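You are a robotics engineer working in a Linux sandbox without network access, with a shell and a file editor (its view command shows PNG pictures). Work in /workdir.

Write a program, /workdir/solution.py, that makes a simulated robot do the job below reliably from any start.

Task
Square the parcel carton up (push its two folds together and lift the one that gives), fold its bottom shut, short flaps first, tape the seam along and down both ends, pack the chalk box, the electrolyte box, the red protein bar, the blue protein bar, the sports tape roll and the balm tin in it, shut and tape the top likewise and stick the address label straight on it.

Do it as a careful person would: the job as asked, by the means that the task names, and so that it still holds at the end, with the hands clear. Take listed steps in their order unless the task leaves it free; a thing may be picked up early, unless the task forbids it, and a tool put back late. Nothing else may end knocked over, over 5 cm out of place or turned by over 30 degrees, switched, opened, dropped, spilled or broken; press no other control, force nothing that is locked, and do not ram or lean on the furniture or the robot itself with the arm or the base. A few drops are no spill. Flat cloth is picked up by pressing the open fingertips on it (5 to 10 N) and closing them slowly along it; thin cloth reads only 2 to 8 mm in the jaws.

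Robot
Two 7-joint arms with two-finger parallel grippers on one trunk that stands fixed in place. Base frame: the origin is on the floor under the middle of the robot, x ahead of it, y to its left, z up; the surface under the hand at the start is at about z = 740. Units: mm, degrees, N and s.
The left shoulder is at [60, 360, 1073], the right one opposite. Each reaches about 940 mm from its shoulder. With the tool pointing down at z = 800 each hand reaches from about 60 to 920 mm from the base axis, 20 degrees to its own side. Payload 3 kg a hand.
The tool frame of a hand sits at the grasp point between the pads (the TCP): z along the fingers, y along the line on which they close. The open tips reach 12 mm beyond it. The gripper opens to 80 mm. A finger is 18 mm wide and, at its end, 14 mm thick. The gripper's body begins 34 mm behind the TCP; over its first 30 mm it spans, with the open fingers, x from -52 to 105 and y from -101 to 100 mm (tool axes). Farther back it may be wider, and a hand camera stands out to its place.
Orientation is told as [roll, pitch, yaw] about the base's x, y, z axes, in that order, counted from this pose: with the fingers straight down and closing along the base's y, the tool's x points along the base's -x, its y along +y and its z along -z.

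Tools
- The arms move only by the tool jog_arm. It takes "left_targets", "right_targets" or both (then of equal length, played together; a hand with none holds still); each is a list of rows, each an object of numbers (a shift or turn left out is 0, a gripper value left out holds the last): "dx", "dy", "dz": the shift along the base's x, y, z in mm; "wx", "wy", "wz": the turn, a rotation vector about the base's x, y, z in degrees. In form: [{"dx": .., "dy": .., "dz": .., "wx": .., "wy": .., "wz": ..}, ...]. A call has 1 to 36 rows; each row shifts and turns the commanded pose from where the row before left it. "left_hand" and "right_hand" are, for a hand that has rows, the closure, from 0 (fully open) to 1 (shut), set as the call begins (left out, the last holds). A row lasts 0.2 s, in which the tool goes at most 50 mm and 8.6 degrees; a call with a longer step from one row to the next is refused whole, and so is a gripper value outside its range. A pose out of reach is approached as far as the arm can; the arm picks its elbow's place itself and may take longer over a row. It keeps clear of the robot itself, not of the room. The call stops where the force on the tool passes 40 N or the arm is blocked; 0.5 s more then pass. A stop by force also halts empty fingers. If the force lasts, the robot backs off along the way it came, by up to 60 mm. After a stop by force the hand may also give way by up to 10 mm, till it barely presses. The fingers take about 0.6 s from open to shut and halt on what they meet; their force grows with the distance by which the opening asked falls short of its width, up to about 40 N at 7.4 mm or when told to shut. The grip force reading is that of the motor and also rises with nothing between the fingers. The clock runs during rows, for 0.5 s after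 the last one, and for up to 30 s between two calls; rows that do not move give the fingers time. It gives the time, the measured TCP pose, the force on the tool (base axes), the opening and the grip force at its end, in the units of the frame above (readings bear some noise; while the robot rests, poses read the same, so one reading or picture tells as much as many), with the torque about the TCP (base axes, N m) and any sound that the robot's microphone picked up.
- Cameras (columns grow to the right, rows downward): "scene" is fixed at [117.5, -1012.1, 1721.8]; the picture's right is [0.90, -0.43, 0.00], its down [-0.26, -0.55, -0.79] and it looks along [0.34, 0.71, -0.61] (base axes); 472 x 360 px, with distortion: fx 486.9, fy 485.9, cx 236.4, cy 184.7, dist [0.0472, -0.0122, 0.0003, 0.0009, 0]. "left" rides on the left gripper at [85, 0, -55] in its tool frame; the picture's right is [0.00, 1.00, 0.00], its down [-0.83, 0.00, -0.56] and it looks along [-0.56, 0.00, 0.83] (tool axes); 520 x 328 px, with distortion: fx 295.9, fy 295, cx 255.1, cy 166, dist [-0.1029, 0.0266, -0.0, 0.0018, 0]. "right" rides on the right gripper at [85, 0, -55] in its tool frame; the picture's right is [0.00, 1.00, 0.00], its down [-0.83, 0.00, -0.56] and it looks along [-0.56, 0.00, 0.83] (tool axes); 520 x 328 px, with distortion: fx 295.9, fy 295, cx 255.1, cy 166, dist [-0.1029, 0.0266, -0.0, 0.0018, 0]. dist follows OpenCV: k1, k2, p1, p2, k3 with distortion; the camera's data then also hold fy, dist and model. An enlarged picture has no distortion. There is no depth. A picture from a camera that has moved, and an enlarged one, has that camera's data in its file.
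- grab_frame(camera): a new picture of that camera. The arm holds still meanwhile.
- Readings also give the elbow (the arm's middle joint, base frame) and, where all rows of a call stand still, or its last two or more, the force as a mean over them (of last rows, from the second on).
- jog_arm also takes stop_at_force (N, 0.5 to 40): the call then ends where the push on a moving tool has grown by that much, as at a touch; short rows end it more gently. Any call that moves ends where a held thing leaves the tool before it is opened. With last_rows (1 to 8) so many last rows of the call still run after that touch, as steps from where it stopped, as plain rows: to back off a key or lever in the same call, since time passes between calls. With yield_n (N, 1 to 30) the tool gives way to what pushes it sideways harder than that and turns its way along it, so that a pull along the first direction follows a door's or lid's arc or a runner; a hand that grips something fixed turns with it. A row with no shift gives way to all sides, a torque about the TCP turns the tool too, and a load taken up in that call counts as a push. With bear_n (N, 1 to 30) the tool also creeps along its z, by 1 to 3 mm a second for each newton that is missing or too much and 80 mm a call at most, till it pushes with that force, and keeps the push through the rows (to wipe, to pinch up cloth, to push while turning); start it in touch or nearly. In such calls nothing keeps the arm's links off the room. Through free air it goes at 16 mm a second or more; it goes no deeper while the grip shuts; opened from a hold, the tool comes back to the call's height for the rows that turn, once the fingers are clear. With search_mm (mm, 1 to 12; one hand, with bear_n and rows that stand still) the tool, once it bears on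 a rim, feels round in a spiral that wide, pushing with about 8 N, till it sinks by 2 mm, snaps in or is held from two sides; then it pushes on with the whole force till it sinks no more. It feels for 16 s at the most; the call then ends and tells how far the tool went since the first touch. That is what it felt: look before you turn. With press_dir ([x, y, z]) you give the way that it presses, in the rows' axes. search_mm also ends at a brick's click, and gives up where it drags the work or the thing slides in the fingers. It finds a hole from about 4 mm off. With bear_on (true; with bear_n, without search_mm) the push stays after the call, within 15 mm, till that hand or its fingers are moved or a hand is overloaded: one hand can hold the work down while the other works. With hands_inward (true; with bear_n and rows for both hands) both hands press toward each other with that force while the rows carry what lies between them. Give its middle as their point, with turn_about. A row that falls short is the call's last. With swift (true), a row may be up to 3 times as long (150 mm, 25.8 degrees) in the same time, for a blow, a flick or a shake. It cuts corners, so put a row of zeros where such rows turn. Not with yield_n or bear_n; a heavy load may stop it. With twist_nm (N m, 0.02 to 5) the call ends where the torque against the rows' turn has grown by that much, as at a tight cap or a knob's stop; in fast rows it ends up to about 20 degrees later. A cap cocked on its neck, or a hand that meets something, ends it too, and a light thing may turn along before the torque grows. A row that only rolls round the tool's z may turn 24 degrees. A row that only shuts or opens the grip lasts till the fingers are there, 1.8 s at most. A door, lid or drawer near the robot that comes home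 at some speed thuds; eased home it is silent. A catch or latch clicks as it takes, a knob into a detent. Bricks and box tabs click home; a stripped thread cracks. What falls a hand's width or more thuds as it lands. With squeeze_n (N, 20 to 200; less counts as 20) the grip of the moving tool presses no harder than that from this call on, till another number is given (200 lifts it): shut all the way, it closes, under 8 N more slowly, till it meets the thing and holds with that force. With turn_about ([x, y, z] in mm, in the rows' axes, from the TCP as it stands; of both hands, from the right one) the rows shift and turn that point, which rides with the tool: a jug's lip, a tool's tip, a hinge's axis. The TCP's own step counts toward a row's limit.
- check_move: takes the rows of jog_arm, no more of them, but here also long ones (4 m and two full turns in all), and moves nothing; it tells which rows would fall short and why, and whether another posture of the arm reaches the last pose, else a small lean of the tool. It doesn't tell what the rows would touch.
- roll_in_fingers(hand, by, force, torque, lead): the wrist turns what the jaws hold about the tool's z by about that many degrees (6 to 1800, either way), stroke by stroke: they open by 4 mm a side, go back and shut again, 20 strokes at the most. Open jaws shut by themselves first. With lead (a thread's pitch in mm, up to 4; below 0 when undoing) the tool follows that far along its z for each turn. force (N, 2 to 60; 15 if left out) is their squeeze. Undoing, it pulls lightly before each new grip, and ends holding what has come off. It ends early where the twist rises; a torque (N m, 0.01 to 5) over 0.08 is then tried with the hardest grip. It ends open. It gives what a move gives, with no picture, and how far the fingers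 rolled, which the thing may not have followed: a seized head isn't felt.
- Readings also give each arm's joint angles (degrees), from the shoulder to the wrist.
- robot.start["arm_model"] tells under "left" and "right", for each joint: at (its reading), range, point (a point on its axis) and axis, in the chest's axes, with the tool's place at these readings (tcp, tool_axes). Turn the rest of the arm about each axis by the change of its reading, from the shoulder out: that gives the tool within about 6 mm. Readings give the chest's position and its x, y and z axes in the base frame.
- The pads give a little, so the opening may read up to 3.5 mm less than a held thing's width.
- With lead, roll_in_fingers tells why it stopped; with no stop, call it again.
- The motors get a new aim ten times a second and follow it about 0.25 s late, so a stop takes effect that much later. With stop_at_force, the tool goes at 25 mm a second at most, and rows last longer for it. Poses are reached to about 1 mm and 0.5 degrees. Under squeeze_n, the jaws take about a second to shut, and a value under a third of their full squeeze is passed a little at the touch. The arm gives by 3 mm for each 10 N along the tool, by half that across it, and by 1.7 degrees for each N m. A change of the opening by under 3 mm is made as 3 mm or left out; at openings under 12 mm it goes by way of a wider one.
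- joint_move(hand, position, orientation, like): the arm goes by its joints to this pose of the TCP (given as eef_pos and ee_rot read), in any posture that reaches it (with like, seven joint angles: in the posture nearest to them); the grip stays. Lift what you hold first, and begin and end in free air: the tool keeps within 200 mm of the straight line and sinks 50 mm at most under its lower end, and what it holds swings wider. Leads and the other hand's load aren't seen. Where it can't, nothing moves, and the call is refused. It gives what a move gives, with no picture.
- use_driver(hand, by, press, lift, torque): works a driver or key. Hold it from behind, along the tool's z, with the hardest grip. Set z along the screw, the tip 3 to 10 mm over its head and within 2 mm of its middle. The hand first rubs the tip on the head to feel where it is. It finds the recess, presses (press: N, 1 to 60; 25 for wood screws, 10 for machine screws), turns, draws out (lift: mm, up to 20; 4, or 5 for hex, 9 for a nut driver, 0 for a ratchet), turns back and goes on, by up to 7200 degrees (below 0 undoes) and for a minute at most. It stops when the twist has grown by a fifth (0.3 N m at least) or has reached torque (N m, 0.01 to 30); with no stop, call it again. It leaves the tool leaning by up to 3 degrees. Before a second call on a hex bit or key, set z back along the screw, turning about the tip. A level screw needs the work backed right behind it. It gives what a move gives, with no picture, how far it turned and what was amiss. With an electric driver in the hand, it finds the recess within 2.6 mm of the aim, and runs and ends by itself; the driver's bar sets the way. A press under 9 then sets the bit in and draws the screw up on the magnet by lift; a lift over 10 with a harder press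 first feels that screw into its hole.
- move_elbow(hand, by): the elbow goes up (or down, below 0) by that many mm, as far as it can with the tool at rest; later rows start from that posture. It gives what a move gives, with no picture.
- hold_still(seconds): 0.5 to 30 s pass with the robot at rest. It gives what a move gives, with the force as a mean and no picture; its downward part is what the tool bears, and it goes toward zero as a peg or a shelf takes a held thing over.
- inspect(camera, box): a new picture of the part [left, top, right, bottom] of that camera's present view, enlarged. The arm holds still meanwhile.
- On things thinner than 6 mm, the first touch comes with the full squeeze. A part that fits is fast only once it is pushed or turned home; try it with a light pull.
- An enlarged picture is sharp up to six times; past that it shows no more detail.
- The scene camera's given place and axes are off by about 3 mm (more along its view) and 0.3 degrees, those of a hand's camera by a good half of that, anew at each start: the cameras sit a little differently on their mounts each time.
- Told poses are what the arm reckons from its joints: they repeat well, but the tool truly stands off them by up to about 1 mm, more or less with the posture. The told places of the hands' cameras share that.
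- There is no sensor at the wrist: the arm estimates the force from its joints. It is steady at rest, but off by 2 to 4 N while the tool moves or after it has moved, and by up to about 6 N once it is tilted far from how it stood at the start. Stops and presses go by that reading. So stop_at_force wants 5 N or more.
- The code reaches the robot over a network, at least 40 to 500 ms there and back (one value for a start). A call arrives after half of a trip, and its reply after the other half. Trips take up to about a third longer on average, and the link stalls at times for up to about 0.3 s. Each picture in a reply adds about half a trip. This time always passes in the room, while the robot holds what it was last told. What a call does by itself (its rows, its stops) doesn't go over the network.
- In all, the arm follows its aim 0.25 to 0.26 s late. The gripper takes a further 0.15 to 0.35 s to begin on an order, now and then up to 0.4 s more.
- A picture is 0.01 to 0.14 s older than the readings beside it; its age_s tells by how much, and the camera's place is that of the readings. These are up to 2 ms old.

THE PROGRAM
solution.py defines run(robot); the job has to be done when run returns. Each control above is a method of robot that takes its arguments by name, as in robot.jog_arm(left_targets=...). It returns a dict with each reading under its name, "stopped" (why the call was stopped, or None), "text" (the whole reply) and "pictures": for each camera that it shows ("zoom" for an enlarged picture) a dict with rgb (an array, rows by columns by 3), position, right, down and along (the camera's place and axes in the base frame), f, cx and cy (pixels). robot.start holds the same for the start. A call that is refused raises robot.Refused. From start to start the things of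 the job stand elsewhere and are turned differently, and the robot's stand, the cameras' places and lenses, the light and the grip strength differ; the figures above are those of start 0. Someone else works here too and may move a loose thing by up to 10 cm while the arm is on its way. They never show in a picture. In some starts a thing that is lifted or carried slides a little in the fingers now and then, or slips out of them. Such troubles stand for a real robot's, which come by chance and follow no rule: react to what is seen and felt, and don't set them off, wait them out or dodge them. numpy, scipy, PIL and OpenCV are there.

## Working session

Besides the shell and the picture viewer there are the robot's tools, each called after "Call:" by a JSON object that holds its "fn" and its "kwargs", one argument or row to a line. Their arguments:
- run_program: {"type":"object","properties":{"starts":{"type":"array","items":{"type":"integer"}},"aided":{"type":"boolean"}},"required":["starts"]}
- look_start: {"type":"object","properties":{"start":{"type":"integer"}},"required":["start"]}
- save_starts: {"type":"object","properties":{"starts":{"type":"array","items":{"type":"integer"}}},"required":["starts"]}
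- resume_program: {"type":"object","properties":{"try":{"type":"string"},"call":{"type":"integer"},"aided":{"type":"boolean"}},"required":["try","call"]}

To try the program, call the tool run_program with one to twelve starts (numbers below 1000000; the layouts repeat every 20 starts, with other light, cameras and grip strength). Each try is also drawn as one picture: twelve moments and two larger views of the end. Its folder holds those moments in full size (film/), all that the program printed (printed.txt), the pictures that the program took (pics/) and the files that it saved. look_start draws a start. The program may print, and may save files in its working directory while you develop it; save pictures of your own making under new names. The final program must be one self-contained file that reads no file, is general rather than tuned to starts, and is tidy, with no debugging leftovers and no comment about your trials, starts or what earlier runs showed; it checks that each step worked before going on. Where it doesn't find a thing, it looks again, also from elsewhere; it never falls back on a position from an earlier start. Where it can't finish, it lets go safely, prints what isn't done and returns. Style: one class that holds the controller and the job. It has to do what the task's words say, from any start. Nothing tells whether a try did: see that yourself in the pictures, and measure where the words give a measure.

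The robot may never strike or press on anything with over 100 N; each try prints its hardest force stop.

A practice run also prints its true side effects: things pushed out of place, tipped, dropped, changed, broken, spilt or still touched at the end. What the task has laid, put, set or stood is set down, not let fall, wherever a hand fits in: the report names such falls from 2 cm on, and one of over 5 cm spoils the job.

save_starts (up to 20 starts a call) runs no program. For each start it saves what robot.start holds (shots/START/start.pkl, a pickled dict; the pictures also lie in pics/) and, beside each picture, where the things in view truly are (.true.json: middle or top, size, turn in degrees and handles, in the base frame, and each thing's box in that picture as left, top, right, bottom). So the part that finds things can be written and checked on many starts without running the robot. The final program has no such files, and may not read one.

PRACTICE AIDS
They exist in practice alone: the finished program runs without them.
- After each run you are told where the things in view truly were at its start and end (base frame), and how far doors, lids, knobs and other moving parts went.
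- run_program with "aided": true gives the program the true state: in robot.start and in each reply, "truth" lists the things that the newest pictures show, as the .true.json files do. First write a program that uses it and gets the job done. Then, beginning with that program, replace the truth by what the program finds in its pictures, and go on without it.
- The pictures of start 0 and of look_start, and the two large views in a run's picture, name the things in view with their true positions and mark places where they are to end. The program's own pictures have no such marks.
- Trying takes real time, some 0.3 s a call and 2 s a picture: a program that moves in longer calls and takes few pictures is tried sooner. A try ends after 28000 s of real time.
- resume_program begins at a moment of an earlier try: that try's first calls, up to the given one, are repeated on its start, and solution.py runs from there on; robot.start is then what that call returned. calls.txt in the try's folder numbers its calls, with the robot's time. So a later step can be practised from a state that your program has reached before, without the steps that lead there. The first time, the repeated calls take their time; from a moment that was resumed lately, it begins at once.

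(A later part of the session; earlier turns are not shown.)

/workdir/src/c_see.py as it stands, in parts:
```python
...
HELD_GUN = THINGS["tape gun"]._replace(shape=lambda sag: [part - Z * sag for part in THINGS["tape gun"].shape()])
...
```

```bash
cd /workdir && cat src/b_arm.py src/c_see.py
```

```text
# ---- the arms: each function works on many postures at once ----

def hull(opening):
    """Points on the outside of a hand, in the tool's axes."""
    return np.vstack([block(18, opening, 12, 12), block(18, opening + 28, 12, 12), block(20, opening + 50, -20, -20),
                      *[block(50, width, -100, -37) for width in (204, 140, 70)], block(26, 36, -80, -44, (-39, 0)),
                      block(25, 25, -77, -53, (92, 0)), block(40, 176, -150, -150)[:4],
                      disc(100, -150, -150)[:18:2], disc(140, -230, -230)[:18:2]])


def wrist(pose, base):
    """Points round the underside of the wrist, which stands off from the tool's axis toward the base and inward."""
    toward = frame(pose[1][:, 2], (base - pose[0]) * (1, 1, 0))[:, 1]
    inward = unit(np.cross(Z, toward)) * np.sign(base[1])
    ring = pose[0] - 207 * pose[1][:, 2] + 88 * toward + disc(115, -55, -55)[:18:2]
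    return np.vstack([ring, ring + 68 * inward])


def read_arm(model, chest):
    low, high = np.radians(model["range"]).T
    low[3] = max(low[3], 0.4)       # the robot does not stretch an arm any farther
    return Arm(np.radians(model["at"]), low, high, np.array(model["point"]) + chest,
               np.array([unit(a) for a in model["axis"]]), np.array(model["tcp"]) + chest,
               Rotation.from_matrix(np.array(model["tool_axes"]).T).as_matrix())


def forward(arm, q):
    """The TCP, the tool's axes, and a point on and the direction of each joint's axis."""
    R, shift = np.tile(np.eye(3), (len(q), 1, 1)), np.zeros((len(q), 3))
    points, axes = [], []
    for k in range(7):
        points.append(R @ arm.points[k] + shift)
        axes.append(R @ arm.axes[k])
        turn = Rotation.from_rotvec(np.outer(q[:, k] - arm.at[k], arm.axes[k])).as_matrix()
        shift = shift + np.einsum("nij,nj->ni", R, arm.points[k] - turn @ arm.points[k])
        R = R @ turn
    return R @ arm.tcp + shift, R @ arm.tool, np.stack(points, 1), np.stack(axes, 1)


def skeleton(arm, q):
    """Points about 55 mm under the arm's skin: six by the base, four on the upper arm, then on to the hand."""
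    tcp, R, points, axes = forward(arm, q)
    back, across = R[:, :, 2], R[:, :, 1]
    inward = -axes[:, 5] * np.sign(arm.points[0, 1])
    forearm = axes[:, 4] * np.sign(arm.axes[4] @ (arm.points[4] - arm.points[3]))
    knots = [points[:, 0] - 300 * Z, points[:, 0], points[:, 3], points[:, 4] - 260 * forearm, points[:, 4] + 68 * inward,
             points[:, 4], tcp - 240 * back, tcp - 70 * back, *[tcp - 70 * back + k * across for k in (55, -55)]]
    shoulder = [points[:, 0] + k * axes[:, 1] for k in (-88, 88)]
    return np.stack(shoulder + [a + (b - a) * k for a, b in zip(knots, knots[1:]) for k in (0.25, 0.5, 0.75, 1)], 1)


def solve(arm, pose, q, rounds, gap):
    """Postures near q for the pose, and the room they leave to the joint limits, to the arm itself and by gap()."""
    for k in range(rounds + 1):
        tcp, R, points, axes = forward(arm, q)
        miss = np.hstack([(pose[0] - tcp) / 300, Rotation.from_matrix(pose[1] @ R.transpose(0, 2, 1)).as_rotvec()])
        if k == rounds:
            break
        J = np.concatenate([np.cross(axes, tcp[:, None] - points) / 300, axes], 2).transpose(0, 2, 1)
        inverse = J.transpose(0, 2, 1) @ np.linalg.inv(J @ J.transpose(0, 2, 1) + 1e-3 * np.eye(6))
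        dq = (inverse @ miss[..., None])[..., 0]
        if k < rounds - 3:
            away = np.exp((arm.low - q) / 0.3) - np.exp((q - arm.high) / 0.3)
            dq += 0.1 * ((np.eye(7) - inverse @ J) @ away[..., None])[..., 0]
        dq *= np.minimum(1, 0.4 / np.maximum(1e-9, abs(dq).max(1)))[:, None]
        q = np.clip(q + dq, arm.low, arm.high)
    room = np.degrees(np.minimum(q - arm.low, arm.high - q)).min(1)
    room -= np.maximum(0, 300 * np.linalg.norm(miss, axis=1) - 2)
    own = skeleton(arm, q)
    folded = np.linalg.norm(own[:, 17:, None] - own[:, None, :6], axis=3).min((1, 2))
    elbow_up = points[:, 3, 2] - points[:, 0, 2]
    return q, np.min([room, gap(own[:, 10:]) / 2, (folded - 120) / 2, elbow_up / 2], axis=0)


def best_posture(arm, path, near, gap, keep):
    """The room that the best posture leaves along a path, and that posture at its first pose.

    With keep, only postures of the same kind as near are tried.
    """
    seeds = np.random.default_rng(0).uniform(0.6 * arm.low, 0.6 * arm.high, (24, 7))
    seeds[:, :3] = seeds[:, :3] * 0.6 + vec(0, 0.5, 0)
    if keep:
        seeds = near + 0.2 * seeds[:8]
    first, room = solve(arm, path[0], np.vstack([near, seeds]), 30, gap)
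    if not keep:    # a wrist that is stuck at one end of its range may do better from the other
        first[:, 6] = np.where(first[:, 6] > arm.high[6] - 0.05, arm.low[6] + 0.3, first[:, 6])
        first, room = solve(arm, path[0], first, 15, gap)
    q = first
    for a, b in zip(path, path[1:]):
        for pose in blend(a, b, between(a, b, 80, 20)):
            q, now = solve(arm, pose, q, 6, gap)
            room = np.minimum(room, now)
    best = np.argmax(np.minimum(room, 35) - 2 * abs(first - near)[:, :5].sum(1) - 20 * (first[:, 1] < -0.8))
    return room[best], first[best]


# ---- seeing ----

TINTS = {   # log(red / green) and log(blue / green), once the camera's cast is taken out
    "table": [(-0.22, 0.115), (-0.29, 0.14)],
    "grey": [(0, 0)],
    "card": [(0.19, -0.275), (0.25, -0.4)],
    "red": [(0.3, 0), (0.6, 0), (1, -0.05)],
    "green": [(-0.25, -0.2), (-0.5, -0.35), (-0.8, -0.6)],
    "blue": [(-0.25, 0.3), (-0.45, 0.48), (-0.75, 0.58)],
    "purple": [(0.2, 0.3), (0.28, 0.6)],
    "yellow": [(0.12, -0.6), (0.17, -0.9), (0.2, -1.4)],
    "orange": [(0.35, -0.6), (0.42, -0.85)],
    "white": [], "black": [], "hidden": []}
COLOURS = list(TINTS)
FINGER = [block(25, 21, -12, 13, (0, 7)), np.vstack([block(25, 18, -12, 0, (0, 10)), block(28, 28, -40, -25, (0, 18))])]


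def tints(picture):
    """A picture's lens, and the tint and the lightness of each pixel once it is freed of distortion."""
    K = np.array([[picture["f"], 0, picture["cx"]], [0, picture["fy"], picture["cy"]], [0, 0, 1]])
    rgb = cv2.undistort(picture["rgb"], K, np.array(picture["dist"]))
    logs = np.log(cv2.GaussianBlur(rgb.astype(np.float32), (0, 0), 0.9) + 4)
    return K, logs[..., ::2] - logs[..., 1:2], logs[..., 1]


def rise(profile):
    """Where a profile rises most steeply."""
    slope = np.gradient(profile)
    around = np.argmax(slope[3:-3]) + np.arange(7)
    return np.average(around, weights=slope[around].clip(0) ** 2 + 1e-9)


def calibrate(pictures):
    """A hand camera's colour cast, the table's lightness in it, and how far it sits off its given place.

    The pictures show the table, which is their coldest colour, and the wide open fingers with their dark tips.
    """
    lenses, tint, light = map(np.array, zip(*map(tints, pictures)))
    warmth = tint[..., 0] - tint[..., 1]
    table = abs(warmth - np.percentile(warmth, 20)) < 0.1
    (f, _, cx), (_, _, cy) = lenses[0][:2]
    mean = np.exp(light).mean(0)

    def span(centre, a, b):
        return slice(int(centre + f * a), int(centre + f * b))

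    rows, left, right = span(cy, 0.23, 0.345), span(cx, -0.44, -0.31), span(cx, 0.31, 0.45)
    top = rows.start + np.mean([rise(-mean[rows, span(cx, a, a + 0.05)].mean(1)) for a in (-0.5, 0.45)])
    profile = mean[span(top, 0.065, 0.1)].mean(0)
    left, right = left.start + rise(profile[left]), right.start + rise(-profile[right])
    depth = 75.8 * f / (right - left)
    off = vec((cx - (left + right) / 2) * depth / f, 26.9 - (top - cy) * (depth - 3) / f, 100 - depth)
    return np.median(tint[table], axis=0) - TINTS["table"][0], np.median(light[table]), off * (abs(off).max() < 6)


def sort_colours(picture, calibration, hand, opening):
    """A view: the picture of a hand at a pose, with each pixel sorted under one of the colours."""
    cast, lightness, off = calibration
    K, tint, light = tints(picture)
    kinds, samples = zip(*[(k, t) for k, name in enumerate(COLOURS) for t in TINTS[name]])
    colour = np.array(kinds, np.uint8)[((tint[:, :, None] - cast - samples) ** 2).sum(3).argmin(2)]
    grey = colour == COLOURS.index("grey")
    colour[grey & (light > lightness + 0.3)] = COLOURS.index("white")
    dark = light + tint[..., 0].clip(0) < lightness - 1.5
    colour[dark | grey & (light < lightness - 0.6)] = COLOURS.index("black")
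    axes = np.array([picture["right"], picture["down"], picture["along"]])
    view = View(colour, tint[..., 0] - tint[..., 1], picture["position"] + off @ axes, K @ axes)
    for side in (1, -1):
        for part in FINGER:
            outline = project(view, hand[0] + ((part + Y * opening / 2) * (1, side, 1)) @ hand[1].T)
            cv2.fillConvexPoly(colour, cv2.convexHull(outline.astype(np.int32)), COLOURS.index("hidden"))
    return view


def carried(view, now, then):
    """A hand's view, as if the hand and what it holds were still at an earlier pose."""
    turn = then[1] @ now[1].T
    return view._replace(eye=then[0] + turn @ (view.eye - now[0]), lens=view.lens @ turn.T)


def project(view, points):
    p = (points - view.eye) @ view.lens.T
    return p[..., :2] / np.maximum(p[..., 2:], 5)


def ground(view, pixels, height):
    """Where the rays of these pixels meet the level at a height over the table."""
    rays = np.c_[pixels, np.ones(len(pixels))] @ np.linalg.inv(view.lens).T
    return view.eye + rays * (TABLE + height - view.eye[2]) / np.minimum(rays[:, 2:], -0.05)


def sight_line(view, pose):
    """The lowest points of the line from the middle of a pose to a view's eye."""
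    foot = vec(*pose[:2], TABLE + 8)
    return foot + np.outer(range(0, 50, 8), (view.eye - foot) / (view.eye - foot)[2])


def shows(view, *colours):
    return np.isin(view.colour, [COLOURS.index(c) for c in colours])


def patches(view, colours, height, least, most):
    """The places, at a height, of the largest patches in these colours whose area in square mm lies in a range."""
    mask = cv2.morphologyEx(shows(view, *colours).astype(np.uint8), cv2.MORPH_OPEN, np.ones((3, 3)))
    stats, middles = cv2.connectedComponentsWithStats(mask)[2:]
    places = ground(view, middles[1:], height)
    areas = stats[1:, 4] * abs(np.cross(*[ground(view, middles[1:] + d, height) - places for d in np.eye(2)])[:, 2])
    return [places[k] for k in np.argsort(-areas) if least < areas[k] < most][:8]


def silhouette(view, parts, pose):
    """A window of a view around convex parts at a pose, and how far they cover each pixel in it, up to 255."""
    outlines = [project(view, placed(part, pose)) for part in parts]
    points, size = np.vstack(outlines), view.colour.shape[::-1]
    low = np.clip(points.min(0) - 8, 0, np.subtract(size, 1)).astype(int)
    high = np.clip(points.max(0) + 9, low + 1, size).astype(int)
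    cover = np.zeros((high - low)[::-1], np.uint8)
    for outline in outlines:
        cv2.fillConvexPoly(cover, cv2.convexHull(((outline - low) * 16).astype(np.int32)), 255, cv2.LINE_AA, 4)
    return np.s_[low[1]:high[1], low[0]:high[0]], cover


def share(view, parts, pose, *colours):
    """How much of what is seen of convex parts at a pose shows these colours."""
    window, cover = silhouette(view, parts, pose)
    seen = (cover > 127) & ~shows(view, "hidden")[window]
    return shows(view, *colours)[window][seen].sum() / (seen.sum() + 20)


def taped(view, stations, pose):
    """How much warmer the carton's colour is on the seam's line than beside it, at (along, height) stations."""
    points = [[(along, across, height) for across in (-58, -46, -12, -6, 6, 12, 46, 58)] for along, height in stations]
    warmth = cv2.remap(view.warmth, project(view, placed(points, pose)).astype(np.float32), None, cv2.INTER_LINEAR)
    return warmth[:, 2:6].mean(1) - warmth[:, [0, 1, 6, 7]].mean(1)


def fit(views, thing, guess, rigid=False):
    """Moves a thing's silhouette from a guess to where it covers its colours best.

    Gives the quality of the match, up to 1, and the pose; what follows the yaw in it are the shape's arguments,
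    which a rigid fit leaves as they are.
    """
    values = np.array([thing.weights[c] for c in COLOURS], np.float32)
    evidence = [cv2.GaussianBlur(values[view.colour], (0, 0), 1) for view in views]

    def cost(free):
        pose = np.r_[free, guess[len(free):]]
        parts = thing.shape(*pose[3:])
        found = [silhouette(view, parts, pose) for view in views]
        return abs(pose - guess).sum() - sum((e[w] * cover).sum() for e, (w, cover) in zip(evidence, found)) / 255

    free = vec(*guess[:3 if rigid else None])
    for size in (12, -6, 3, -1.5):
        simplex = free + size * np.vstack([0 * free, np.eye(len(free))])
        free = minimize(cost, free, method="Nelder-Mead",
                        options=dict(initial_simplex=simplex, xatol=abs(size) / 12, fatol=np.inf)).x
    pose = np.r_[free, guess[len(free):]]
    right = wrong = 0
    for view, e in zip(views, evidence):
        window, cover = silhouette(view, thing.shape(*pose[3:]), pose)
        inside = cover > 127
        ring = (cv2.dilate(cover, np.ones((15, 15))) > 127) & (cv2.dilate(cover, np.ones((3, 3))) < 128)
        right += e[window][inside].clip(0).sum()
        wrong += -e[window][inside].clip(None, 0).sum() + e[window][ring].clip(0).sum()
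    return right / (right + wrong + 40), pose


def search(view, thing):
    """All matches of a thing in a view, as fit gives them; a small thing must be in full view and lie on the table."""
    matches = []
    for place in patches(view, *thing.patch):
        for start in thing.starts:
            quality, pose = fit([view], thing, np.r_[place[:2] + start[:2], start[2:]])
            if thing.ground:
                points = project(view, placed(np.vstack(thing.shape()), pose))
                whole = points.min() > 0 and (points < view.colour.shape[::-1]).all()
                window, cover = silhouette(view, thing.shape(), pose)
                hidden, floor = shows(view, "hidden")[window], shows(view, "table", "card")[window]
                beside = (cover < 128) & ~hidden
                quality *= whole * (hidden[cover > 127].sum() < 0.2 * (cover > 127).sum())
                quality *= min(1, floor[beside].sum() / (beside.sum() + 1) / thing.ground)
            for part, *colours in thing.marks:
                quality *= min(1, 2 * share(view, [part], pose, *colours))
            matches.append((quality, pose))
    return matches


def table_corners(views):
    """The near right and the far left corner of the table, as far as views show it within reach."""
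    grid = np.moveaxis(np.mgrid[250:1050:10, -700:700:10, TABLE:TABLE + 1][..., 0], 0, -1)
    bare = np.zeros(grid.shape[:2], np.uint8)
    for view in views:
        mask = cv2.morphologyEx(shows(view, "table").astype(np.uint8), cv2.MORPH_OPEN, np.ones((7, 7)))
        bare |= cv2.remap(mask, project(view, grid).astype(np.float32), None, cv2.INTER_NEAREST)
    labels, stats = cv2.connectedComponentsWithStats(bare, connectivity=4)[1:3]
    return np.percentile(grid[labels == 1 + np.argmax(stats[1:, 4]), :2], [1, 99], axis=0)


# ---- the things ----

ON_LEGS, UPRIGHT = 189, 105         # the height of the carton's upper hinges: on its open top flaps, or on its bottom
GUN_GRIP = vec(-45, -17.5, 29)      # in the gun's axes: x toward the roller, y toward the blade's side
GUN_ROLLER = vec(141.5, -50.5, 29)
GUN_TOOL = rot(Y, -24) @ np.diag([1.0, -1.0, -1.0])
GUN_HULL = np.vstack([disc(116, 0, 58, (35, 8.5))[::3], block(26, 26, 0, 56, GUN_ROLLER[:2]),
                      [(-155, -17, 12), (-100, -17, 12), (90, -20, 0)]])
GUN_HAND = GUN_GRIP + hull(50) @ GUN_TOOL.T
BRACE_POSTURE = (-30, 42, 65, 105, -3, 68, -116)
TAPE_POSTURE = (-86, 58, 98, 131, -112, 16, 70)
PARK_POSTURE = (10, -38, -4, 135, 6, 78, -64)

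# The items go on two piles, one on each side of the seam: floor is the height that one lies at, middle and reach
# are how far its middle and the TCP are off the seam, and tilt is how far the fingers lean toward the near wall.
ITEMS = {
    "chalk box": Item(70, 50, 34, "white", 1, 4, 46, 23, -3),
    "electrolyte box": Item(82, 46, 26, "green", -1, 4, 38, 38, 12),
    "red protein bar": Item(90, 32, 19, "red", -1, 30, 36, 37, 12),
    "blue protein bar": Item(90, 32, 19, "blue", -1, 49, 36, 37, 12),
    "sports tape roll": Item(52, 52, 25, "purple", 1, 38, 40, 36, 10),
    "balm tin": Item(52, 52, 22, "yellow", 1, 63, 40, 38, 12)}


def weights(rest, **given):
    """How much each colour speaks for a thing."""
    return {**dict.fromkeys(COLOURS, rest), "table": -1, "hidden": 0, **given}


def tube(slant, height):
    """The four walls of the carton, sheared to a slant and standing on end."""
    corners = [121.5 * i * X + 87.5 * j * level(slant) for i, j in ((1, 1), (1, -1), (-1, -1), (-1, 1))]
    return [np.array([a, b, a + Z * height, b + Z * height]) for a, b in zip(corners, corners[1:] + corners[:1])]


def lying_tube(slant):
    return [wall[:, [0, 2, 1]] + (0, -135.5, 1.5 + 87.5 * sin(slant)) for wall in tube(slant, 271)]


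def flap(top, outward, angle):
    """The flap on the side with this heading, folded in by an angle."""
    reach, width = (121.5, 170) if outward % 180 == 0 else (87, 240)
    out, side = level(outward), level(outward + 90)
    return np.array([out * reach + side * k * width / 2 + Z * (top - 2) + r * (Z * cos(angle) - out * sin(angle))
                     for k in (-1, 1) for r in (0, 85)])


def open_carton(top, *angles):
    """The walls, with the near and the far flap and, if there are four angles, the left and the right one."""
    return [block(246, 177, 0, top - 2)] + [flap(top, *both) for both in zip((90, 270, 0, 180), angles)]


def carton(shape, starts, length, width, height):
    return Thing(shape, weights(-0.2, card=1, orange=0.3, yellow=0), (["card"], height / 2, 15000, 1e6), starts,
                 [(0, 0, length / 2, width / 2, 0, height, 0)], 0, 0.85)


def item(it, on_edge=False):
    round_one = it.length == it.width
    part = disc(it.length, 0, it.height) if round_one else block(it.length, it.width, 0, it.height)
    body = (0, 0, it.length / 2, it.height) if round_one else (it.length / 2, it.width / 2, 0, it.height)
    if on_edge:
        part, body = part[:, [0, 2, 1]] + (0, -it.height / 2, it.width / 2), (it.length / 2, it.height / 2, 0, it.width)
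    printed = dict(white=0, grey=int(it.colour == "white"), black=0)
    return Thing(lambda: [part], weights(-1, **{**printed, it.colour: 1}), ([it.colour], it.height / 2, 300, 12000),
                 [(0, 0, yaw) for yaw in ((0,) if round_one and not on_edge else (0, 60, 120))],
                 [(0, 0, *body, 0)], 0.6, 0.76 if it.colour == "white" else 0.65)


def around(x, y):
    """Guesses for a thing's pose at any yaw, from a patch that lies at this place on it."""
    return [(*-placed((x, y, 0), (0, 0, yaw))[:2], yaw) for yaw in range(0, 360, 45)]


def fallen_gun(handle, bodies, least, *marks):
    x, y, height = handle.mean(0)
    return Thing(lambda: [handle], weights(-1, red=1), (["red"], height, 1000, 9000), around(x, y), bodies, 0.01, least,
                 marks)


FLAT = carton(lambda: [block(410, 101, 0, 9), block(404, 271, 0, 9)], [(0, 0, -90)], 410, 271, 12)
LYING_TUBE = carton(lying_tube, [(0, 0, -90, 45)], 370, 271, 150)
STANDING_TUBE = carton(partial(tube, height=271), [(0, 0, 115, 50), (0, 0, 115, 90)], 330, 180, 271)
ON_ITS_SIDE = carton(lambda: [block(246, 189, 0, 177)], [(0, 0, -70)], 246, 189, 177)
OPEN = {top: carton(partial(open_carton, top), [(0, 0, 115, 0, 0, 0, 0)], 246, 177, top + 84)
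        for top in (ON_LEGS, UPRIGHT)}
HALF_OPEN = {top: thing._replace(starts=[(0, 0, 115, 0, 0)]) for top, thing in OPEN.items()}
SHUT = {top: carton(lambda top=top: [block(246, 177, 0, top)], [(0, 0, 115)], 246, 177, top) for top in OPEN}
BENCH = Thing(None, None, None, [], [(0, -500, 2000, 500, 0, 170, 0)], 0, 0)   # next door, with what stands on it
THINGS = {
    "carton": FLAT,
    "tape gun": Thing(lambda: [disc(75, 53, 54, (35, 8.5)), block(130, 21, 12, 46, (-87, -17.5))],
                      weights(-0.5, red=1), (["red"], 53, 3000, 9000), [(-35, -8, 0)],
                      [(-88, -17.5, 65, 11, 0, 46, 0), (35, 8.5, 0, 0, 55, 56, 0), (135, -42, 8, 8, 12, 55, 0)],
                      0.2, 0.85),
    "label": Thing(lambda: [block(114, 76, 75, 75)], weights(-1, white=1, grey=-0.1), (["white"], 75, 3000, 12000),
                   [(0, 0, 0)], [(26, 0, 59, 60, 0, 75, 0), (0, 0, 57, 38, 0, 75, 0)], 0.05, 0.9),
    "leaflet": Thing(lambda: [np.vstack([block(0, 420, 0, 0, (-96, 0)), block(0, 420, 265, 265)])],
                     weights(0, white=1, card=0.5, orange=0.5), (["white"], 0, 15000, 1e6), [(0, 0, 0)],
                     [(0, 0, 96, 215, 0, 265, 0.36)], 0, 0.92),
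    **{name: item(it) for name, it in ITEMS.items()},
    **dict.fromkeys(["left bench", "right bench"], BENCH)}

OVERTURNED = fallen_gun(
    block(118, 21, 12, 46, (-93, 17.5)), [(x, -y, *size) for x, y, *size in THINGS["tape gun"].bodies], 0.58,
    (block(110, 36, 57, 57, (30, 2)), "grey", "white"), (block(44, 14, 50, 50, (35, -48)), "orange", "red"))
ON_EDGE = fallen_gun(
    block(126, 34, 10, 32, (-88, 0)), [(35, 0, 55, 28, 0, 105, 0), (0, 0, 155, 28, 0, 60, 0)], 0.76,
    (block(70, 36, 90, 90, (35, 0)), "orange"), (block(30, 30, 105, 105, (35, 0)), "orange", "card"))
NOSE_DOWN = fallen_gun(
    block(126, 34, 7, 28, (-88, 0)) @ rot(Y, 50).T + Z * 87,
    [(-68, 0, 25, 28, 0, 200, 0), (25, 0, 118, 28, 0, 125, 0)], 0.76, (block(70, 36, 60, 60, (85, 0)), "orange"))
FORMS = {   # how a thing may lie after a fall; the first is the right way
    "tape gun": [THINGS["tape gun"]._replace(starts=around(35, 8.5) + around(-10, 0), least=0.75),
                 OVERTURNED, ON_EDGE, NOSE_DOWN],
    **{name: [THINGS[name], item(it, True)] for name, it in ITEMS.items()}}
HELD_GUN = THINGS["tape gun"]._replace(shape=lambda sag: [part - Z * sag for part in THINGS["tape gun"].shape()])
STUCK_LABEL = THINGS["label"]._replace(shape=lambda: [block(114, 76, UPRIGHT, UPRIGHT)])

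SURVEY = [((480, 400), (480, -400)), ((760, 380), (740, -80)), ((700, 60), (700, -460))]   # for each hand to look at
LEFT_SHOULDER = vec(60, 360, 1073)
BEST_SITE = vec(520, -20, TABLE)
OUTLINE = np.vstack([block(246, width, 0, 0) for width in (177, 90, 0)] + [block(120, 177, 0, 0)])
WORK_ROOM = np.vstack([   # the outermost places of the carton and of the hands at work on it, in its axes
    block(364, 132, 0, 0), block(310, 166, 0, 0), block(250, 196, 0, 0), block(120, 196, 0, 0),
    *[block(60, width, 42, 42, (-200, 0)) for width in (60, 140, 210)],
    [(-262, -88, 55), (-275, 112, 65), (-387, -95, 111), (-376, -148, 217), (-251, -189, 182), (-175, -189, 160),
     (-124, -189, 207), (48, -206, 113)]])
SEAM = 117                          # the heading of the seam that suits both arms


def grips(name, pose):
    """The ways to take an item at a pose by its narrow sides."""
    it = ITEMS[name]
    ways = [level(pose[2] + turn) for turn in range(0, 360, 180 if it.length > it.width else 30)]
    middle = vec(*pose[:2], TABLE + max(it.height - 4, 17))
    return [(middle - toward * (it.middle - it.reach), lean(toward, it.tilt)) for toward in ways]


def by_the_end(pose, camera_behind):
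    """The grip on the end of the overturned gun's handle."""
    return placed((-135, 17.5, 29), pose), lean(level(pose[2]), 25, camera_behind)


def leeway(name, pose, sites, work=WORK_ROOM, form=OPEN[UPRIGHT]):
    """How far a thing at a pose keeps from the work at each site, and the hand that takes it from the carton there."""
    hand = placed(GUN_HAND, pose)
    if name in ITEMS:
        middle = placed(Z * 20, pose)
        leaning = lean(unit((middle - LEFT_SHOULDER) * (1, 1, 0)), 20)
        hand = np.vstack([placed(disc(190, 60, 60)[:18], pose),
                          *[wrist((middle, tool), LEFT_SHOULDER) for tool in (DOWN, leaning)]])
    hand = hand - sites[:, None] * (1, 1, 0)
    return np.minimum(distance(sites[:, None] + work @ rot(Z, SEAM).T, THINGS[name].bodies, pose).min(1) - 5,
                      distance(hand, form.bodies, (0, 0, SEAM)).min(1) - 5)
```

```bash
cd /workdir
cp -r src old/src16a; cat dev/all.sh; cat dev/final.py; python3 dev/final.py /tmp/final.py; time dev/all.sh 2>&1 | tail -40
```

```text
#!/bin/bash
cd /workdir; export OMP_NUM_THREADS=1; python3 dev/fake.py 0 1 2 3 4 5 6 7 8 9 > /tmp/f1.txt 2>&1 & python3 dev/fake.py 10 11 12 13 14 15 16 17 18 19 > /tmp/f2.txt 2>&1; wait; cat /tmp/f1.txt /tmp/f2.txt | sed 's/ t[0-9]* calls.*//' | paste - - | tr -s ' \t' ' '
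#!/usr/bin/env python3
"""Builds the tidy solution.py from src/ (without the trace calls) and lists unused names and long lines."""
import ast,glob,sys,re
s=''.join(open(f).read() for f in sorted(glob.glob('/workdir/src/[a-y]_*.py')))
DBG={'trace','seen','planned','inside','trouble'}
def isdbg(n):
    if isinstance(n,ast.If) and not n.orelse: return all(map(isdbg,n.body))
    return isinstance(n,ast.Expr) and isinstance(n.value,ast.Call) and isinstance(n.value.func,ast.Attribute) and n.value.func.attr in DBG and getattr(n.value.func.value,'id','')=='self'
drop=set()
for n in ast.walk(ast.parse(s)):
    if isinstance(n,ast.stmt) and isdbg(n): drop|=set(range(n.lineno,n.end_lineno+1))
s=''.join(l for k,l in enumerate(s.splitlines(True),1) if k not in drop)
for a,b in [("room, posture = self.plan(hand, path, like)\n","_, posture = self.plan(hand, path, like)\n"),("why = self.move(left=[at(168","self.move(left=[at(168")]:
    s=s.replace(a,b)
t=ast.parse(s)
out=sys.argv[1] if len(sys.argv)>1 else '/workdir/solution.py'
open(out,'w').write(s)
loads=[n.id for n in ast.walk(t) if isinstance(n,ast.Name) and isinstance(n.ctx,ast.Load)]+[n.attr for n in ast.walk(t) if isinstance(n,ast.Attribute) and isinstance(n.ctx,ast.Load)]
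for n in ast.walk(t):
    if isinstance(n,ast.FunctionDef):
        if n.name not in loads and n.name not in('run','__init__'): print('unused def',n.name)
        st={x.id for x in ast.walk(n) if isinstance(x,ast.Name) and isinstance(x.ctx,ast.Store)}|{a.arg for a in n.args.args}
        ld={x.id for x in ast.walk(n) if isinstance(x,ast.Name) and isinstance(x.ctx,ast.Load)}
        for u in st-ld-{'_','self'}: print('unused var',n.name,u)
for n in t.body:
    for x in ast.walk(n) if isinstance(n,ast.Assign) else []:
        if isinstance(x,ast.Name) and isinstance(x.ctx,ast.Store) and x.id not in loads: print('unused global',x.id)
for k,l in enumerate(s.splitlines(),1):
    if len(l)>120: print('long',k,len(l),l.strip()[:70])
print(len(s.splitlines()),'lines')
long 191 122 knots = [points[:, 0] - 300 * Z, points[:, 0], points[:, 3], points[:,
long 1005 121 + min(10, self.room(landing, name).min(), (landing[:, :2] - self.corne
1729 lines
0 site [530. -20.] room 87 reach 0 spot 53 30 aside tape gun [ 480. -380. -77.] spot 59 30 aside chalk box [480. 500. -91.] spot 56 30 open_tube.l.carton/arm=-19 tape.r.JOINT=8 put_in.l.carton/arm=-6
1 site [510. -45.] room 94 reach 0 spot 63 30 aside chalk box [620. 380. -9.] spot 50 30 aside blue protein bar [560. 220. 24.] open_tube.l.carton/arm=-18 tape.r.JOINT=7 put_in.l.carton/arm=-13
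2 site [580. -15.] room 97 reach 0 open_tube.l.carton/arm=-12 pick.l.JOINT=4 put_in.l.carton/arm=-6
3 site [520. -40.] room 48 reach 5 spot 55 30 aside red protein bar [ 600. 300. -101.] open_tube.l.carton/arm=-19 tape.r.JOINT=6 put_in.l.carton/arm=-6
4 site [520. -20.] room 24 reach 2 spot 40 30 aside tape gun [ 600. -320. -28.] spot 41 30 open_tube.l.carton/arm=-1 tape.r.JOINT=8 tape.r.ARMS=0 put_in.l.carton/arm=-6
5 site [580. -35.] room 102 reach 0 open_tube.l.carton/arm=-11 put_in.l.carton/arm=-6
6 site [475. -45.] room 19 reach 0 spot 45 30 aside tape gun [ 700. -340. 2.] spot 45 30 rake [104. -60. 0.] merit 32 plan 3 put_back.r.JOINT=5 open_tube.l.blue=-5 open_tube.l.carton/arm=-19 fold_short.l.JOINT=9 tape.r.JOINT=6 tape.r.ARMS=1 put_in.l.carton/arm=-8 rake.l.JOINT=3 rake.l.red=-8
7 site [485. -35.] room 17 reach 4 spot 52 30 aside tape gun [ 700. -400. 29.] spot 54 30 rake [116. -31. 0.] merit 32 plan 1 open_tube.l.carton/arm=-17 tape.r.JOINT=7 tape.r.ARMS=-1 pick.l.JOINT=5 put_in.l.carton/arm=-10 rake.l.JOINT=1 rake.l.red=-8
8 site [580. -45.] room 63 reach 0 put_in.l.carton/arm=-6
9 site [480. -35.] room 14 reach 3 spot 45 30 aside tape gun [ 720. -280. 2.] spot 62 30 aside chalk box [640. 340. 108.] spot 45 30 rake [ 47. -174. 0.] merit 15 plan 1 put_back.r.JOINT=6 pick.l.JOINT=8 pick.l.leaflet=-4 open_tube.l.carton/arm=-0 fold_short.l.JOINT=9 tape.r.JOINT=7 tape.r.ARMS=-1 put_in.l.carton/arm=-6 rake.l.JOINT=1 rake.l.red=-8
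10 site [530. -45.] room 111 reach 0 spot 60 30 aside chalk box [640. 320. 159.] open_tube.l.blue=-4 open_tube.l.carton/arm=-6 tape.r.JOINT=7 put_in.l.carton/arm=-12
11 site [525. -30.] room 77 reach 13 spot 59 30 aside chalk box [ 640. 360. -161.] rake [-39. -10. 0.] merit 34 plan 39 spot 30 30 aside blue protein bar [480. 340. -64.] rake.l.blue=-8 stand_up.l.ARMS=-0 tape.r.JOINT=8 put_in.l.carton/arm=-9
12 site [580. -20.] room 90 reach 0 open_tube.l.red=-12 open_tube.l.blue=-16 open_tube.l.carton/arm=-16 pick.l.JOINT=6 put_in.l.carton/arm=-11
13 site [480. -35.] room 14 reach 3 spot 39 30 aside tape gun [ 740. -340. 2.] spot 61 30 aside electrolyte box [600. 260. 123.] spot 39 30 rake [100. 0. 0.] merit 33 plan 10 open_tube.l.carton/arm=-19 fold_short.l.JOINT=9 tape.r.JOINT=7 tape.r.ARMS=-1 put_in.l.carton/arm=-10 rake.l.balm=-11
14 site [480. -40.] room 14 reach 0 spot 21 30 aside tape gun [ 740. -220. 24.] spot 26 30 open_tube.l.carton/arm=-17 fold_short.l.JOINT=9 tape.r.JOINT=7 tape.r.ARMS=1 put_in.l.carton/arm=-10
15 site [530. -45.] room 105 reach 0 spot 52 30 aside red protein bar [580. 360. -88.] open_tube.l.carton/arm=-19 tape.r.JOINT=7 put_in.l.carton/arm=-7
16 site [520. -20.] room 24 reach 2 spot 40 30 aside tape gun [ 600. -320. -28.] spot 41 30 rake [ 39. -10. 0.] merit 34 plan 12 rake [60. 0. 0.] merit 34 plan 11 open_tube.l.carton/arm=-11 tape.r.JOINT=8 tape.r.ARMS=0 rake.l.chalk=-20 rake.l.red=-8 pick.l.JOINT=5 put_in.l.carton/arm=-12
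17 site [530. -20.] room 26 reach 0 spot 37 30 aside tape gun [ 500. -380. -54.] spot 55 30 open_tube.l.carton/arm=-13 tape.r.JOINT=8 put_in.l.carton/arm=-6
18 site [530. -45.] room 85 reach 0 spot 60 30 aside tape gun [ 620. -380. 7.] spot 43 30 aside red protein bar [540. 420. 81.] spot 60 30 tape.r.JOINT=7 put_in.l.carton/arm=-6
19 site [490. -30.] room 21 reach 1 rake [80. 0. 0.] merit 33 plan 13 open_tube.l.carton/arm=-20 tape.r.JOINT=7 tape.r.ARMS=-2 put_in.l.carton/arm=-5 rake.l.sports=-14
real	3m37.713s
user	6m45.065s
sys	0m3.313s
```

```bash
cd /workdir && cat dev/mk.py dev/e_mix.py dev/e_drop.py; ls dev; cat dev/dbg.py 2>/dev/null | head -120
```

```text
#!/usr/bin/env python3
"""mk.py [stop=N] [resume=runs/NNN_startX:step] [set='python'] [extra=file]"""
import sys,glob,base64,pickle,ast
o=dict(a.split('=',1) for a in sys.argv[1:])
s=''.join(open(f).read() for f in sorted(glob.glob('/workdir/src/[a-y]_*.py')))+open('/workdir/dev/dbg.py').read()
if 'stop' in o: s+=f"STOP = {o['stop']}\n"
if 'resume' in o:
    d,k=o['resume'].split(':'); b=open(f'/workdir/runs/{d}/state{k}.pkl','rb').read()
    s+=f"RESUME = {base64.b64encode(b)!r}\n"; print('resume try',d,'call',pickle.loads(b)['n'])
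if 'set' in o: s+=o['set']+'\n'
if 'extra' in o: s+=open(o['extra']).read()
ast.parse(s); open('/workdir/solution.py','w').write(s)

def _drop(self, k):
    rng = np.random.default_rng(int(self.robot.start['right_eef_pos'][0] * 10) + 17 * k)
    load = self.loads['right']; seat = self.gun_home
    g = moved(load.grip, load.seat, seat)
    for _ in range(30):
        R = rot(Z, rng.uniform(-20, 20)) @ rot(X, (70, -70, 0)[k] + rng.uniform(-10, 10)) @ rot(Y, rng.uniform(0, 10) + 40 * (k == 2))
        p = (vec(seat[0] - 45, seat[1] - 10, TABLE + rng.uniform(130, 170) + 70 * (k == 2)), R @ g[1])
        if self.plan('right', [p])[0] > 10 and self.clearance('right', self.plan('right', [p])[1][None])[0] > -10: break
    self.swing('right', [p])
    self.set_jaws('right', 60, 8); self.holds('right')
    self.trace('dropped')
    log('   TRUE', [(t['centre'], t['yaw'], t['tilt']) for n, t in self.robot.T.items() if 'gun' in n])
    self.get_clear(False)
def _redo(self):
    self.take_gun(); self.put_back('right', self.gun_home)
def _again(self, k):
    self.take_gun(); _drop(self, k)
def _edge(self, name):
    self.pick(name); load = self.loads['left']; g = load.grip
    ps = [(g[0] + Z * 85, rot(g[1][:, 0], a) @ g[1]) for a in (72, -72)]
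    p = max(ps, key=lambda p: min(self.plan('left', [p])[0], self.hand_room('left', p, 60)))
    self.swing('left', [shifted(p, Z * 100), p]); self.move(left=p)
    self.set_jaws('left', 80, 8); self.holds('left'); self.nudge('left', Z * 100)
    self.trace('dropped')
    log('   TRUE', [(t['centre'], t['yaw'], t['tilt']) for n, t in self.robot.T.items() if n.endswith(name)])
def _repick(self, name):
    self.pick(name); self.put_back('left')
def _steps(self):
    return ([('survey', self.survey)]
      + [s for n in ('red protein bar', 'electrolyte box', 'sports tape roll') for s in (('edge', partial(_edge, self, n)), ('repick', partial(_repick, self, n)))]
      + [s for k in range(3) for s in (('drop', partial(_again, self, k)), ('redo', partial(_redo, self)))])
_full = Packer.steps; _run0 = Packer.run
def _run(self):
    self.trace('== survey'); self.survey()
    drop = self.poses['balm tin'][0] > 590 or self.poses['label'][0] > 750
    self.steps = lambda: (_steps if drop else _full)(self)[1:]
    _run0(self)
Packer.run = _run

def _drop(self, k):
    rng = np.random.default_rng(int(self.robot.start['right_eef_pos'][0] * 10) + 17 * k)
    load = self.loads['right']; seat = self.gun_home
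    g = moved(load.grip, load.seat, seat)
    for _ in range(30):
        R = rot(Z, rng.uniform(-20, 20)) @ rot(X, (70, -70, 0)[k] + rng.uniform(-10, 10)) @ rot(Y, rng.uniform(0, 10) + 40 * (k == 2))
        p = (vec(seat[0] - 45, seat[1] - 10, TABLE + rng.uniform(130, 170) + 70 * (k == 2)), R @ g[1])
        if self.plan('right', [p])[0] > 10 and self.clearance('right', self.plan('right', [p])[1][None])[0] > -10: break
    self.swing('right', [p])
    self.set_jaws('right', 60, 8); self.holds('right')
    self.trace('dropped')
    log('   TRUE', [(t['centre'], t['yaw'], t['tilt']) for n, t in self.robot.T.items() if 'gun' in n])
    self.get_clear(False)
def _redo(self):
    self.take_gun(); self.put_back('right', self.gun_home)
def _again(self, k):
    self.take_gun(); _drop(self, k)
def _edge(self, name):
    self.pick(name); load = self.loads['left']; g = load.grip
    ps = [(g[0] + Z * 85, rot(g[1][:, 0], a) @ g[1]) for a in (72, -72)]
    p = max(ps, key=lambda p: min(self.plan('left', [p])[0], self.hand_room('left', p, 60)))
    self.swing('left', [shifted(p, Z * 100), p]); self.move(left=p)
    self.set_jaws('left', 80, 8); self.holds('left'); self.nudge('left', Z * 100)
    self.trace('dropped')
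    log('   TRUE', [(t['centre'], t['yaw'], t['tilt']) for n, t in self.robot.T.items() if n.endswith(name)])
def _repick(self, name):
    self.pick(name); self.put_back('left')
def _steps(self):
    return ([('survey', self.survey)]
      + [s for n in ('red protein bar', 'electrolyte box', 'sports tape roll') for s in (('edge', partial(_edge, self, n)), ('repick', partial(_repick, self, n)))]
      + [s for k in range(3) for s in (('drop', partial(_again, self, k)), ('redo', partial(_redo, self)))])
Packer.steps = _steps
all.sh
bare.pkl
base.py
col.py
cstat.py
dbg.py
drawlays.py
e_drop.py
e_label.py
e_mix.py
ed.py
fake.py
final.py
found.pkl
k6.py
kin.py
kk.py
last.sh
lay.py
lays.py
mk.py
mont.py
ortho.py
p5.py
pv.py
sitemap.py
sites.py
sum.sh
t_gun.py
t_held.py
t_item.py
t_tape.py
t_tape2.py
why.py
x1.py
x2.py


# ---- DEBUG ----
import json, time, pickle, base64, traceback
from PIL import Image
ARM_MODEL = {'left': {'at': [1.29, -12.35, 0.11, 143.59, -0.06, 48.71, 1.34], 'range': [[-164.0, 164.0], [-99.0, 99.0], [-164.0, 164.0], [6.0, 174.0], [-164.0, 164.0], [-33.0, 179.0], [-209.0, 119.0]], 'point': [[60.0, 360.0, 0.0], [60.0, 360.0, 0.0], [-7.6, 361.5, 308.7], [73.0, 359.5, 326.3], [416.0, 351.3, 135.3], [416.0, 351.3, 135.3], [504.1, 349.2, 28.3]], 'axis': [[0.0, 0.0, -1.0], [0.0225, 0.9997, 0.0], [0.2139, -0.0048, -0.9768], [0.0244, 0.9997, 0.0004], [-0.7518, 0.0181, 0.6592], [0.0251, 0.9997, 0.0012], [-0.0009, -0.0012, 1.0]], 'slides': [False, False, False, False, False, False, False], 'tcp': [504.2, 349.3, -71.7], 'tool_axes': [[-1.0, 0.0018, -0.0009], [0.0018, 1.0, 0.0012], [0.0009, 0.0012, -1.0]]}, 'right': {'at': [30.84, -3.15, 4.28, 127.99, 0.32, 55.28, 34.98], 'range': [[-164.0, 164.0], [-99.0, 99.0], [-164.0, 164.0], [6.0, 174.0], [-164.0, 164.0], [-33.0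, 179.0], [-209.0, 119.0]], 'point': [[60.0, -360.0, 0.0], [60.0, -360.0, 0.0], [45.1, -368.9, 315.5], [112.5, -321.5, 320.0], [409.2, -113.6, 168.3], [409.2, -113.6, 168.3], [481.1, -63.4, 61.1]], 'axis': [[0.0, 0.0, 1.0], [-0.5126, 0.8586, 0.0], [-0.0471, -0.0281, 0.9985], [-0.5752, 0.818, -0.0041], [0.6726, 0.4701, -0.5715], [-0.5726, 0.8198, 0.0005], [-0.0023, -0.001, -1.0]], 'slides': [False, False, False, False, False, False, False], 'tcp': [480.9, -63.5, -38.9], 'tool_axes': [[-1.0, 0.0008, 0.0023], [0.0008, 1.0, -0.001], [-0.0023, -0.001, -1.0]]}}
MAXT = 4; PICS = True; JOINTS = (); STOP = None; RESUME = None; TORQUE = ()
PAL = dict(table=(60,90,110),grey=(128,128,128),card=(190,140,90),red=(255,0,0),green=(0,200,0),blue=(0,0,255),purple=(170,0,220),yellow=(255,255,0),orange=(255,130,0),white=(255,255,255),black=(0,0,0),hidden=(255,170,200))
SHAPES = dict(FLAT=FLAT, LYING=LYING_TUBE, STANDING=STANDING_TUBE, SIDE=ON_ITS_SIDE, **{f'{n}{t}': d[t] for n, d in dict(OPEN=OPEN, HALF=HALF_OPEN, SHUT=SHUT).items() for t in d})
def shape_name(t): return [n for n, s in SHAPES.items() if s is t][0]
def log(*a):
    print(*a, file=open('log.txt', 'a'))
class Stop(BaseException): pass
class Proxy:
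    def __init__(s, r): s.r = r; s.n = 0; s.start = r.start; s.Refused = r.Refused; s.heard = []; s.T = {}
    def __getattr__(s, name):
        def call(**k):
            s.n += 1
            try: rep = getattr(s.r, name)(**k)
            except s.Refused as w: log('   refused', name, str(w)[:100]); raise
            s.heard += [l.split(':', 1)[-1].strip() for l in rep['text'].split('\n') if 'heard' in l]
            if name == 'grab_frame': s.T = {t['name']: t for t in rep.get('truth', [])}
            if rep['stopped'] and not k.get('stop_at_force'): log('   STOPPED #%d' % s.n, name, rep['stopped'][:150])
            return rep
        return call
def _keep(pic, name):
    Image.fromarray(pic['rgb']).save(f'{name}.png')
    json.dump({k: (v.tolist() if isinstance(v, np.ndarray) else v) for k, v in pic.items() if k != 'rgb'}, open(f'{name}.json', 'w'))
def _state(self):
    return dict(n=self.robot.n, cameras=self.cameras, poses=self.poses, shape=shape_name(self.things['carton']), site=self.site, loads={h: tuple(l) for h, l in self.loads.items()}, aim=self.aim,
                extra={k: v for k, v in vars(self).items() if k not in ('robot', 'last', 'arms', 'aim', 'loads', 'cameras', 'things', 'poses', 'site', 'raw', 'steps', 'truths', 'pic')}, model=self.robot.start['arm_model'])
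def _trace(self, tag, cam='scene'):
    self.k = getattr(self, 'k', 0) + 1
    if tag.startswith('=='):
        self.step = getattr(self, 'step', -1) + 1
        pickle.dump(_state(self), open(f'state{self.step}.pkl', 'wb'))
        log(tag, 'step', self.step, '#%d' % self.robot.n, 't%.0f' % self.last['clock'])
        if STOP is not None and self.step >= STOP: raise Stop
        return
    T = {}
    if PICS and cam:
        _keep(self.robot.grab_frame(camera=cam)['pictures'][cam], f't{self.k:03d}_' + tag.split()[0]); T = self.robot.T
    c = T.get('parcel carton', {})
    if tag.startswith('inhand') and 'red tape gun' in T:
        g = T['red tape gun']; p, R = self.pose('right'); a, b = [GUN_GRIP + GUN_TOOL @ R.T @ (np.array(x) - p) for x in (g['centre'], g['handles'][0])]; tag += ' true %s %s' % (a.round(), b.round())
    ang = {''.join(w[0] for w in n.split()[2:]) if not n.startswith('parcel carton b') else 'k' + ''.join(w[0] for w in n.split()[3:]): t['now'] for n, t in T.items() if 'now' in t}
    f = lambda h: str(np.round(self.last[h + '_wrist_force']).astype(int).tolist()).replace(' ', '') + (' T' + str(np.round(self.last[h + '_ft_torque'], 2).tolist()).replace(' ', '') if h in TORQUE else '') + ' o%.1f' % self.opening(h) + (' g%.0f' % self.last[h + '_grasp_force'] if tag.startswith('lifted') and h == 'right' else '') + ' m%.0f' % np.degrees(np.minimum(self.joints(h) - self.arms[h].low, self.arms[h].high - self.joints(h))).min()
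    log(f'{self.k}', tag, '#%d t%.0f' % (self.robot.n, self.last['clock']), *([[int(x) for x in c['centre']], c.get('yaw'), c.get('tilt')] if c else []), ' '.join(f'{k}={v:.0f}' for k, v in sorted(ang.items()) if abs(v) > 2.5 and abs(v - 90) > 2.5), 'L', f('left'), 'R', f('right'), *dict.fromkeys(self.robot.heard))
    self.robot.heard = []
def _true(self, name, pose):
    T = self.truths
    if name != 'carton':
        t = [t for n, t in T.items() if n.endswith({'label': 'address label'}.get(name, name))]
        return '' if not t or name == 'leaflet' else 'err %.1f %.1f %.1f' % (*(pose[:2] - t[0]['centre'][:2]), wrap(pose[2] - t[0]['yaw'], 90))
    s = shape_name(self.things[name]); cs = []; ss = []
    if s == 'FLAT' and 'parcel carton' in T:
        t = T['parcel carton']; return 'err %.1f %.1f %.1f' % (*(pose[:2] - t['centre'][:2] - 85 * level(t['yaw'])[:2]), wrap(pose[2] - t['yaw'], 90))
    if s[:4] in ('OPEN', 'HALF', 'SHUT'):
        for n, t in T.items():
            if 'flap' in n and 'pivot' in t:
                ax = unit(vec(*t['axis'][:2], 0)); long = n.split()[2] in ('front', 'back'); nr = np.cross(ax, Z)
                cs.append(min([vec(*t['pivot'][:2], 0) + k * nr * (87 if long else 121.5) for k in (1, -1)], key=lambda p: np.linalg.norm(p[:2] - pose[:2])))
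                if long: ss.append(wrap(pose[2] - heading(ax), 180))
        if cs: return 'err %.1f %.1f %.1f' % (*(pose[:2] - np.mean(cs, 0)[:2]), np.mean(ss) if ss else np.nan)
    return ' '.join('%.0f' % t['now'] for n, t in T.items() if 'now' in t and 'flap' not in n)
def _seen(self, name, matches, views):
    self.k = getattr(self, 'k', 0) + 1
    quality, pose, thing = max(matches, key=lambda m: m[0])
    if name in self.fallen:
        log('      forms', *['%.2f' % max([m[0] for m in matches if m[2] is f] + [0]) for f in FORMS[name]], *[(t['centre'], t['yaw'], t['tilt']) for n, t in self.truths.items() if n.endswith(name)])
    log(f'{self.k}   see', shape_name(thing) if name == 'carton' else name, 'q%.2f' % quality, None if pose is None else pose.round().astype(int).tolist(), '' if pose is None else _true(self, name, pose), '' if quality >= thing.least else 'FAIL')
    if len(views) <= 2:
        ims = []
        for v in views:
            im = np.array([PAL[c] for c in COLOURS], np.uint8)[v.colour]; raw = self.raw.get(id(v.colour), im).copy()
            if pose is not None:
                w, c = silhouette(v, thing.shape(*pose[3:]), pose); m = (c > 127).astype(np.uint8); e = m - cv2.erode(m, np.ones((3, 3))); im[w][e > 0] = raw[w][e > 0] = (0, 255, 255)
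            ims.append(np.vstack([raw, im]))
        Image.fromarray(np.hstack(ims)).save(f's{self.k:03d}_{name.split()[0]}.png')
        pickle.dump(dict(name=name, shape=shape_name(self.things['carton']), pose=pose, before=self.poses.get(name), views=[tuple(v) for v in views], truth=self.truths), open(f's{self.k:03d}.pkl', 'wb'))
        self.truths = {}
_snap = Packer.snap; _look = Packer.look
def _snap2(self, hand):
    pic = _snap(self, hand); self.truths.update(self.robot.T); self.pic = pic
    return pic
def _look2(self, hand):
    v = _look(self, hand); p = self.pic
    self.raw = dict(list(self.raw.items())[-3:]); self.raw[id(v.colour)] = cv2.undistort(p['rgb'], np.array([[p['f'], 0, p['cx']], [0, p['fy'], p['cy']], [0, 0, 1]]), np.array(p['dist'])); del self.pic
    return v
def _planned(self, hand, room, path):
    if room < 8: log('      plan', hand, 'room %.0f' % room, path[0][0].round())
_move = Packer.move; _tj = Packer.turn_joints
def _move2(self, *a, **k):
    try: return _move(self, *a, **k)
    finally:
        for h in JOINTS:
            if h in k: log('      q', h[0], np.degrees(self.joints(h)).round().astype(int).tolist(), self.pose(h)[0].round().astype(int).tolist())
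def _tj2(self, hand, goal, *a):
    _tj(self, hand, goal, *a)
    if hand in JOINTS: log('      J', np.degrees(goal).round().astype(int).tolist(), '->', np.degrees(self.joints(hand)).round().astype(int).tolist())
def _trouble(self):
    log('TROUBLE', *[f'{f.name}:{f.lineno}' for f in traceback.extract_tb(__import__('sys').exc_info()[2])][1:-1], repr(__import__('sys').exc_info()[1])[:200]); self.trace('trouble')
    for h in HANDS: log('    ', h, self.pose(h)[0].round().astype(int).tolist(), np.degrees(self.joints(h)).round().astype(int).tolist())
    self.troubles = getattr(self, 'troubles', 0) + 1
    if self.troubles > MAXT: raise Stop
def _inside(self, name, view, spots):
    self.k += 1; c, s, far = self.place('carton'); t = [t for n, t in self.truths.items() if n.endswith(name)]
    log(self.k, '  inside', name, '%.4f' % spots, *[('true', int((t['centre'] - c) @ s), int((t['centre'] - c) @ far), int(t['centre'][2] - TABLE), int(wrap(t['yaw'] - heading(s), 90)), t['tilt']) for t in t])
    Image.fromarray(np.vstack([self.raw[id(view.colour)], np.array([PAL[c] for c in COLOURS], np.uint8)[view.colour]])).save(f's{self.k:03d}_inside.png'); self.truths = {}
Packer.trace = _trace; Packer.seen = _seen; Packer.planned = _planned; Packer.snap = _snap2; Packer.look = _look2; Packer.move = _move2; Packer.turn_joints = _tj2; Packer.trouble = _trouble; Packer.inside = _inside
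def begin(robot):
    S = pickle.loads(base64.b64decode(RESUME)) if RESUME else None
    if 'arm_model' not in robot.start: robot.start['arm_model'] = S['model'] if S else ARM_MODEL
    b = Packer(Proxy(robot)); b.raw = {}; b.truths = {}
    if S:
        b.robot.n = S['n']; b.things['carton'] = SHAPES[S['shape']]; vars(b).update(S['extra']); b.step -= 1
        for k in ('cameras', 'poses', 'site', 'aim'): setattr(b, k, S[k])
        b.loads = {h: Load(*l) for h, l in S['loads'].items()}
        steps = b.steps; first = b.step + 1; b.steps = lambda: steps()[first:]
    return b
```

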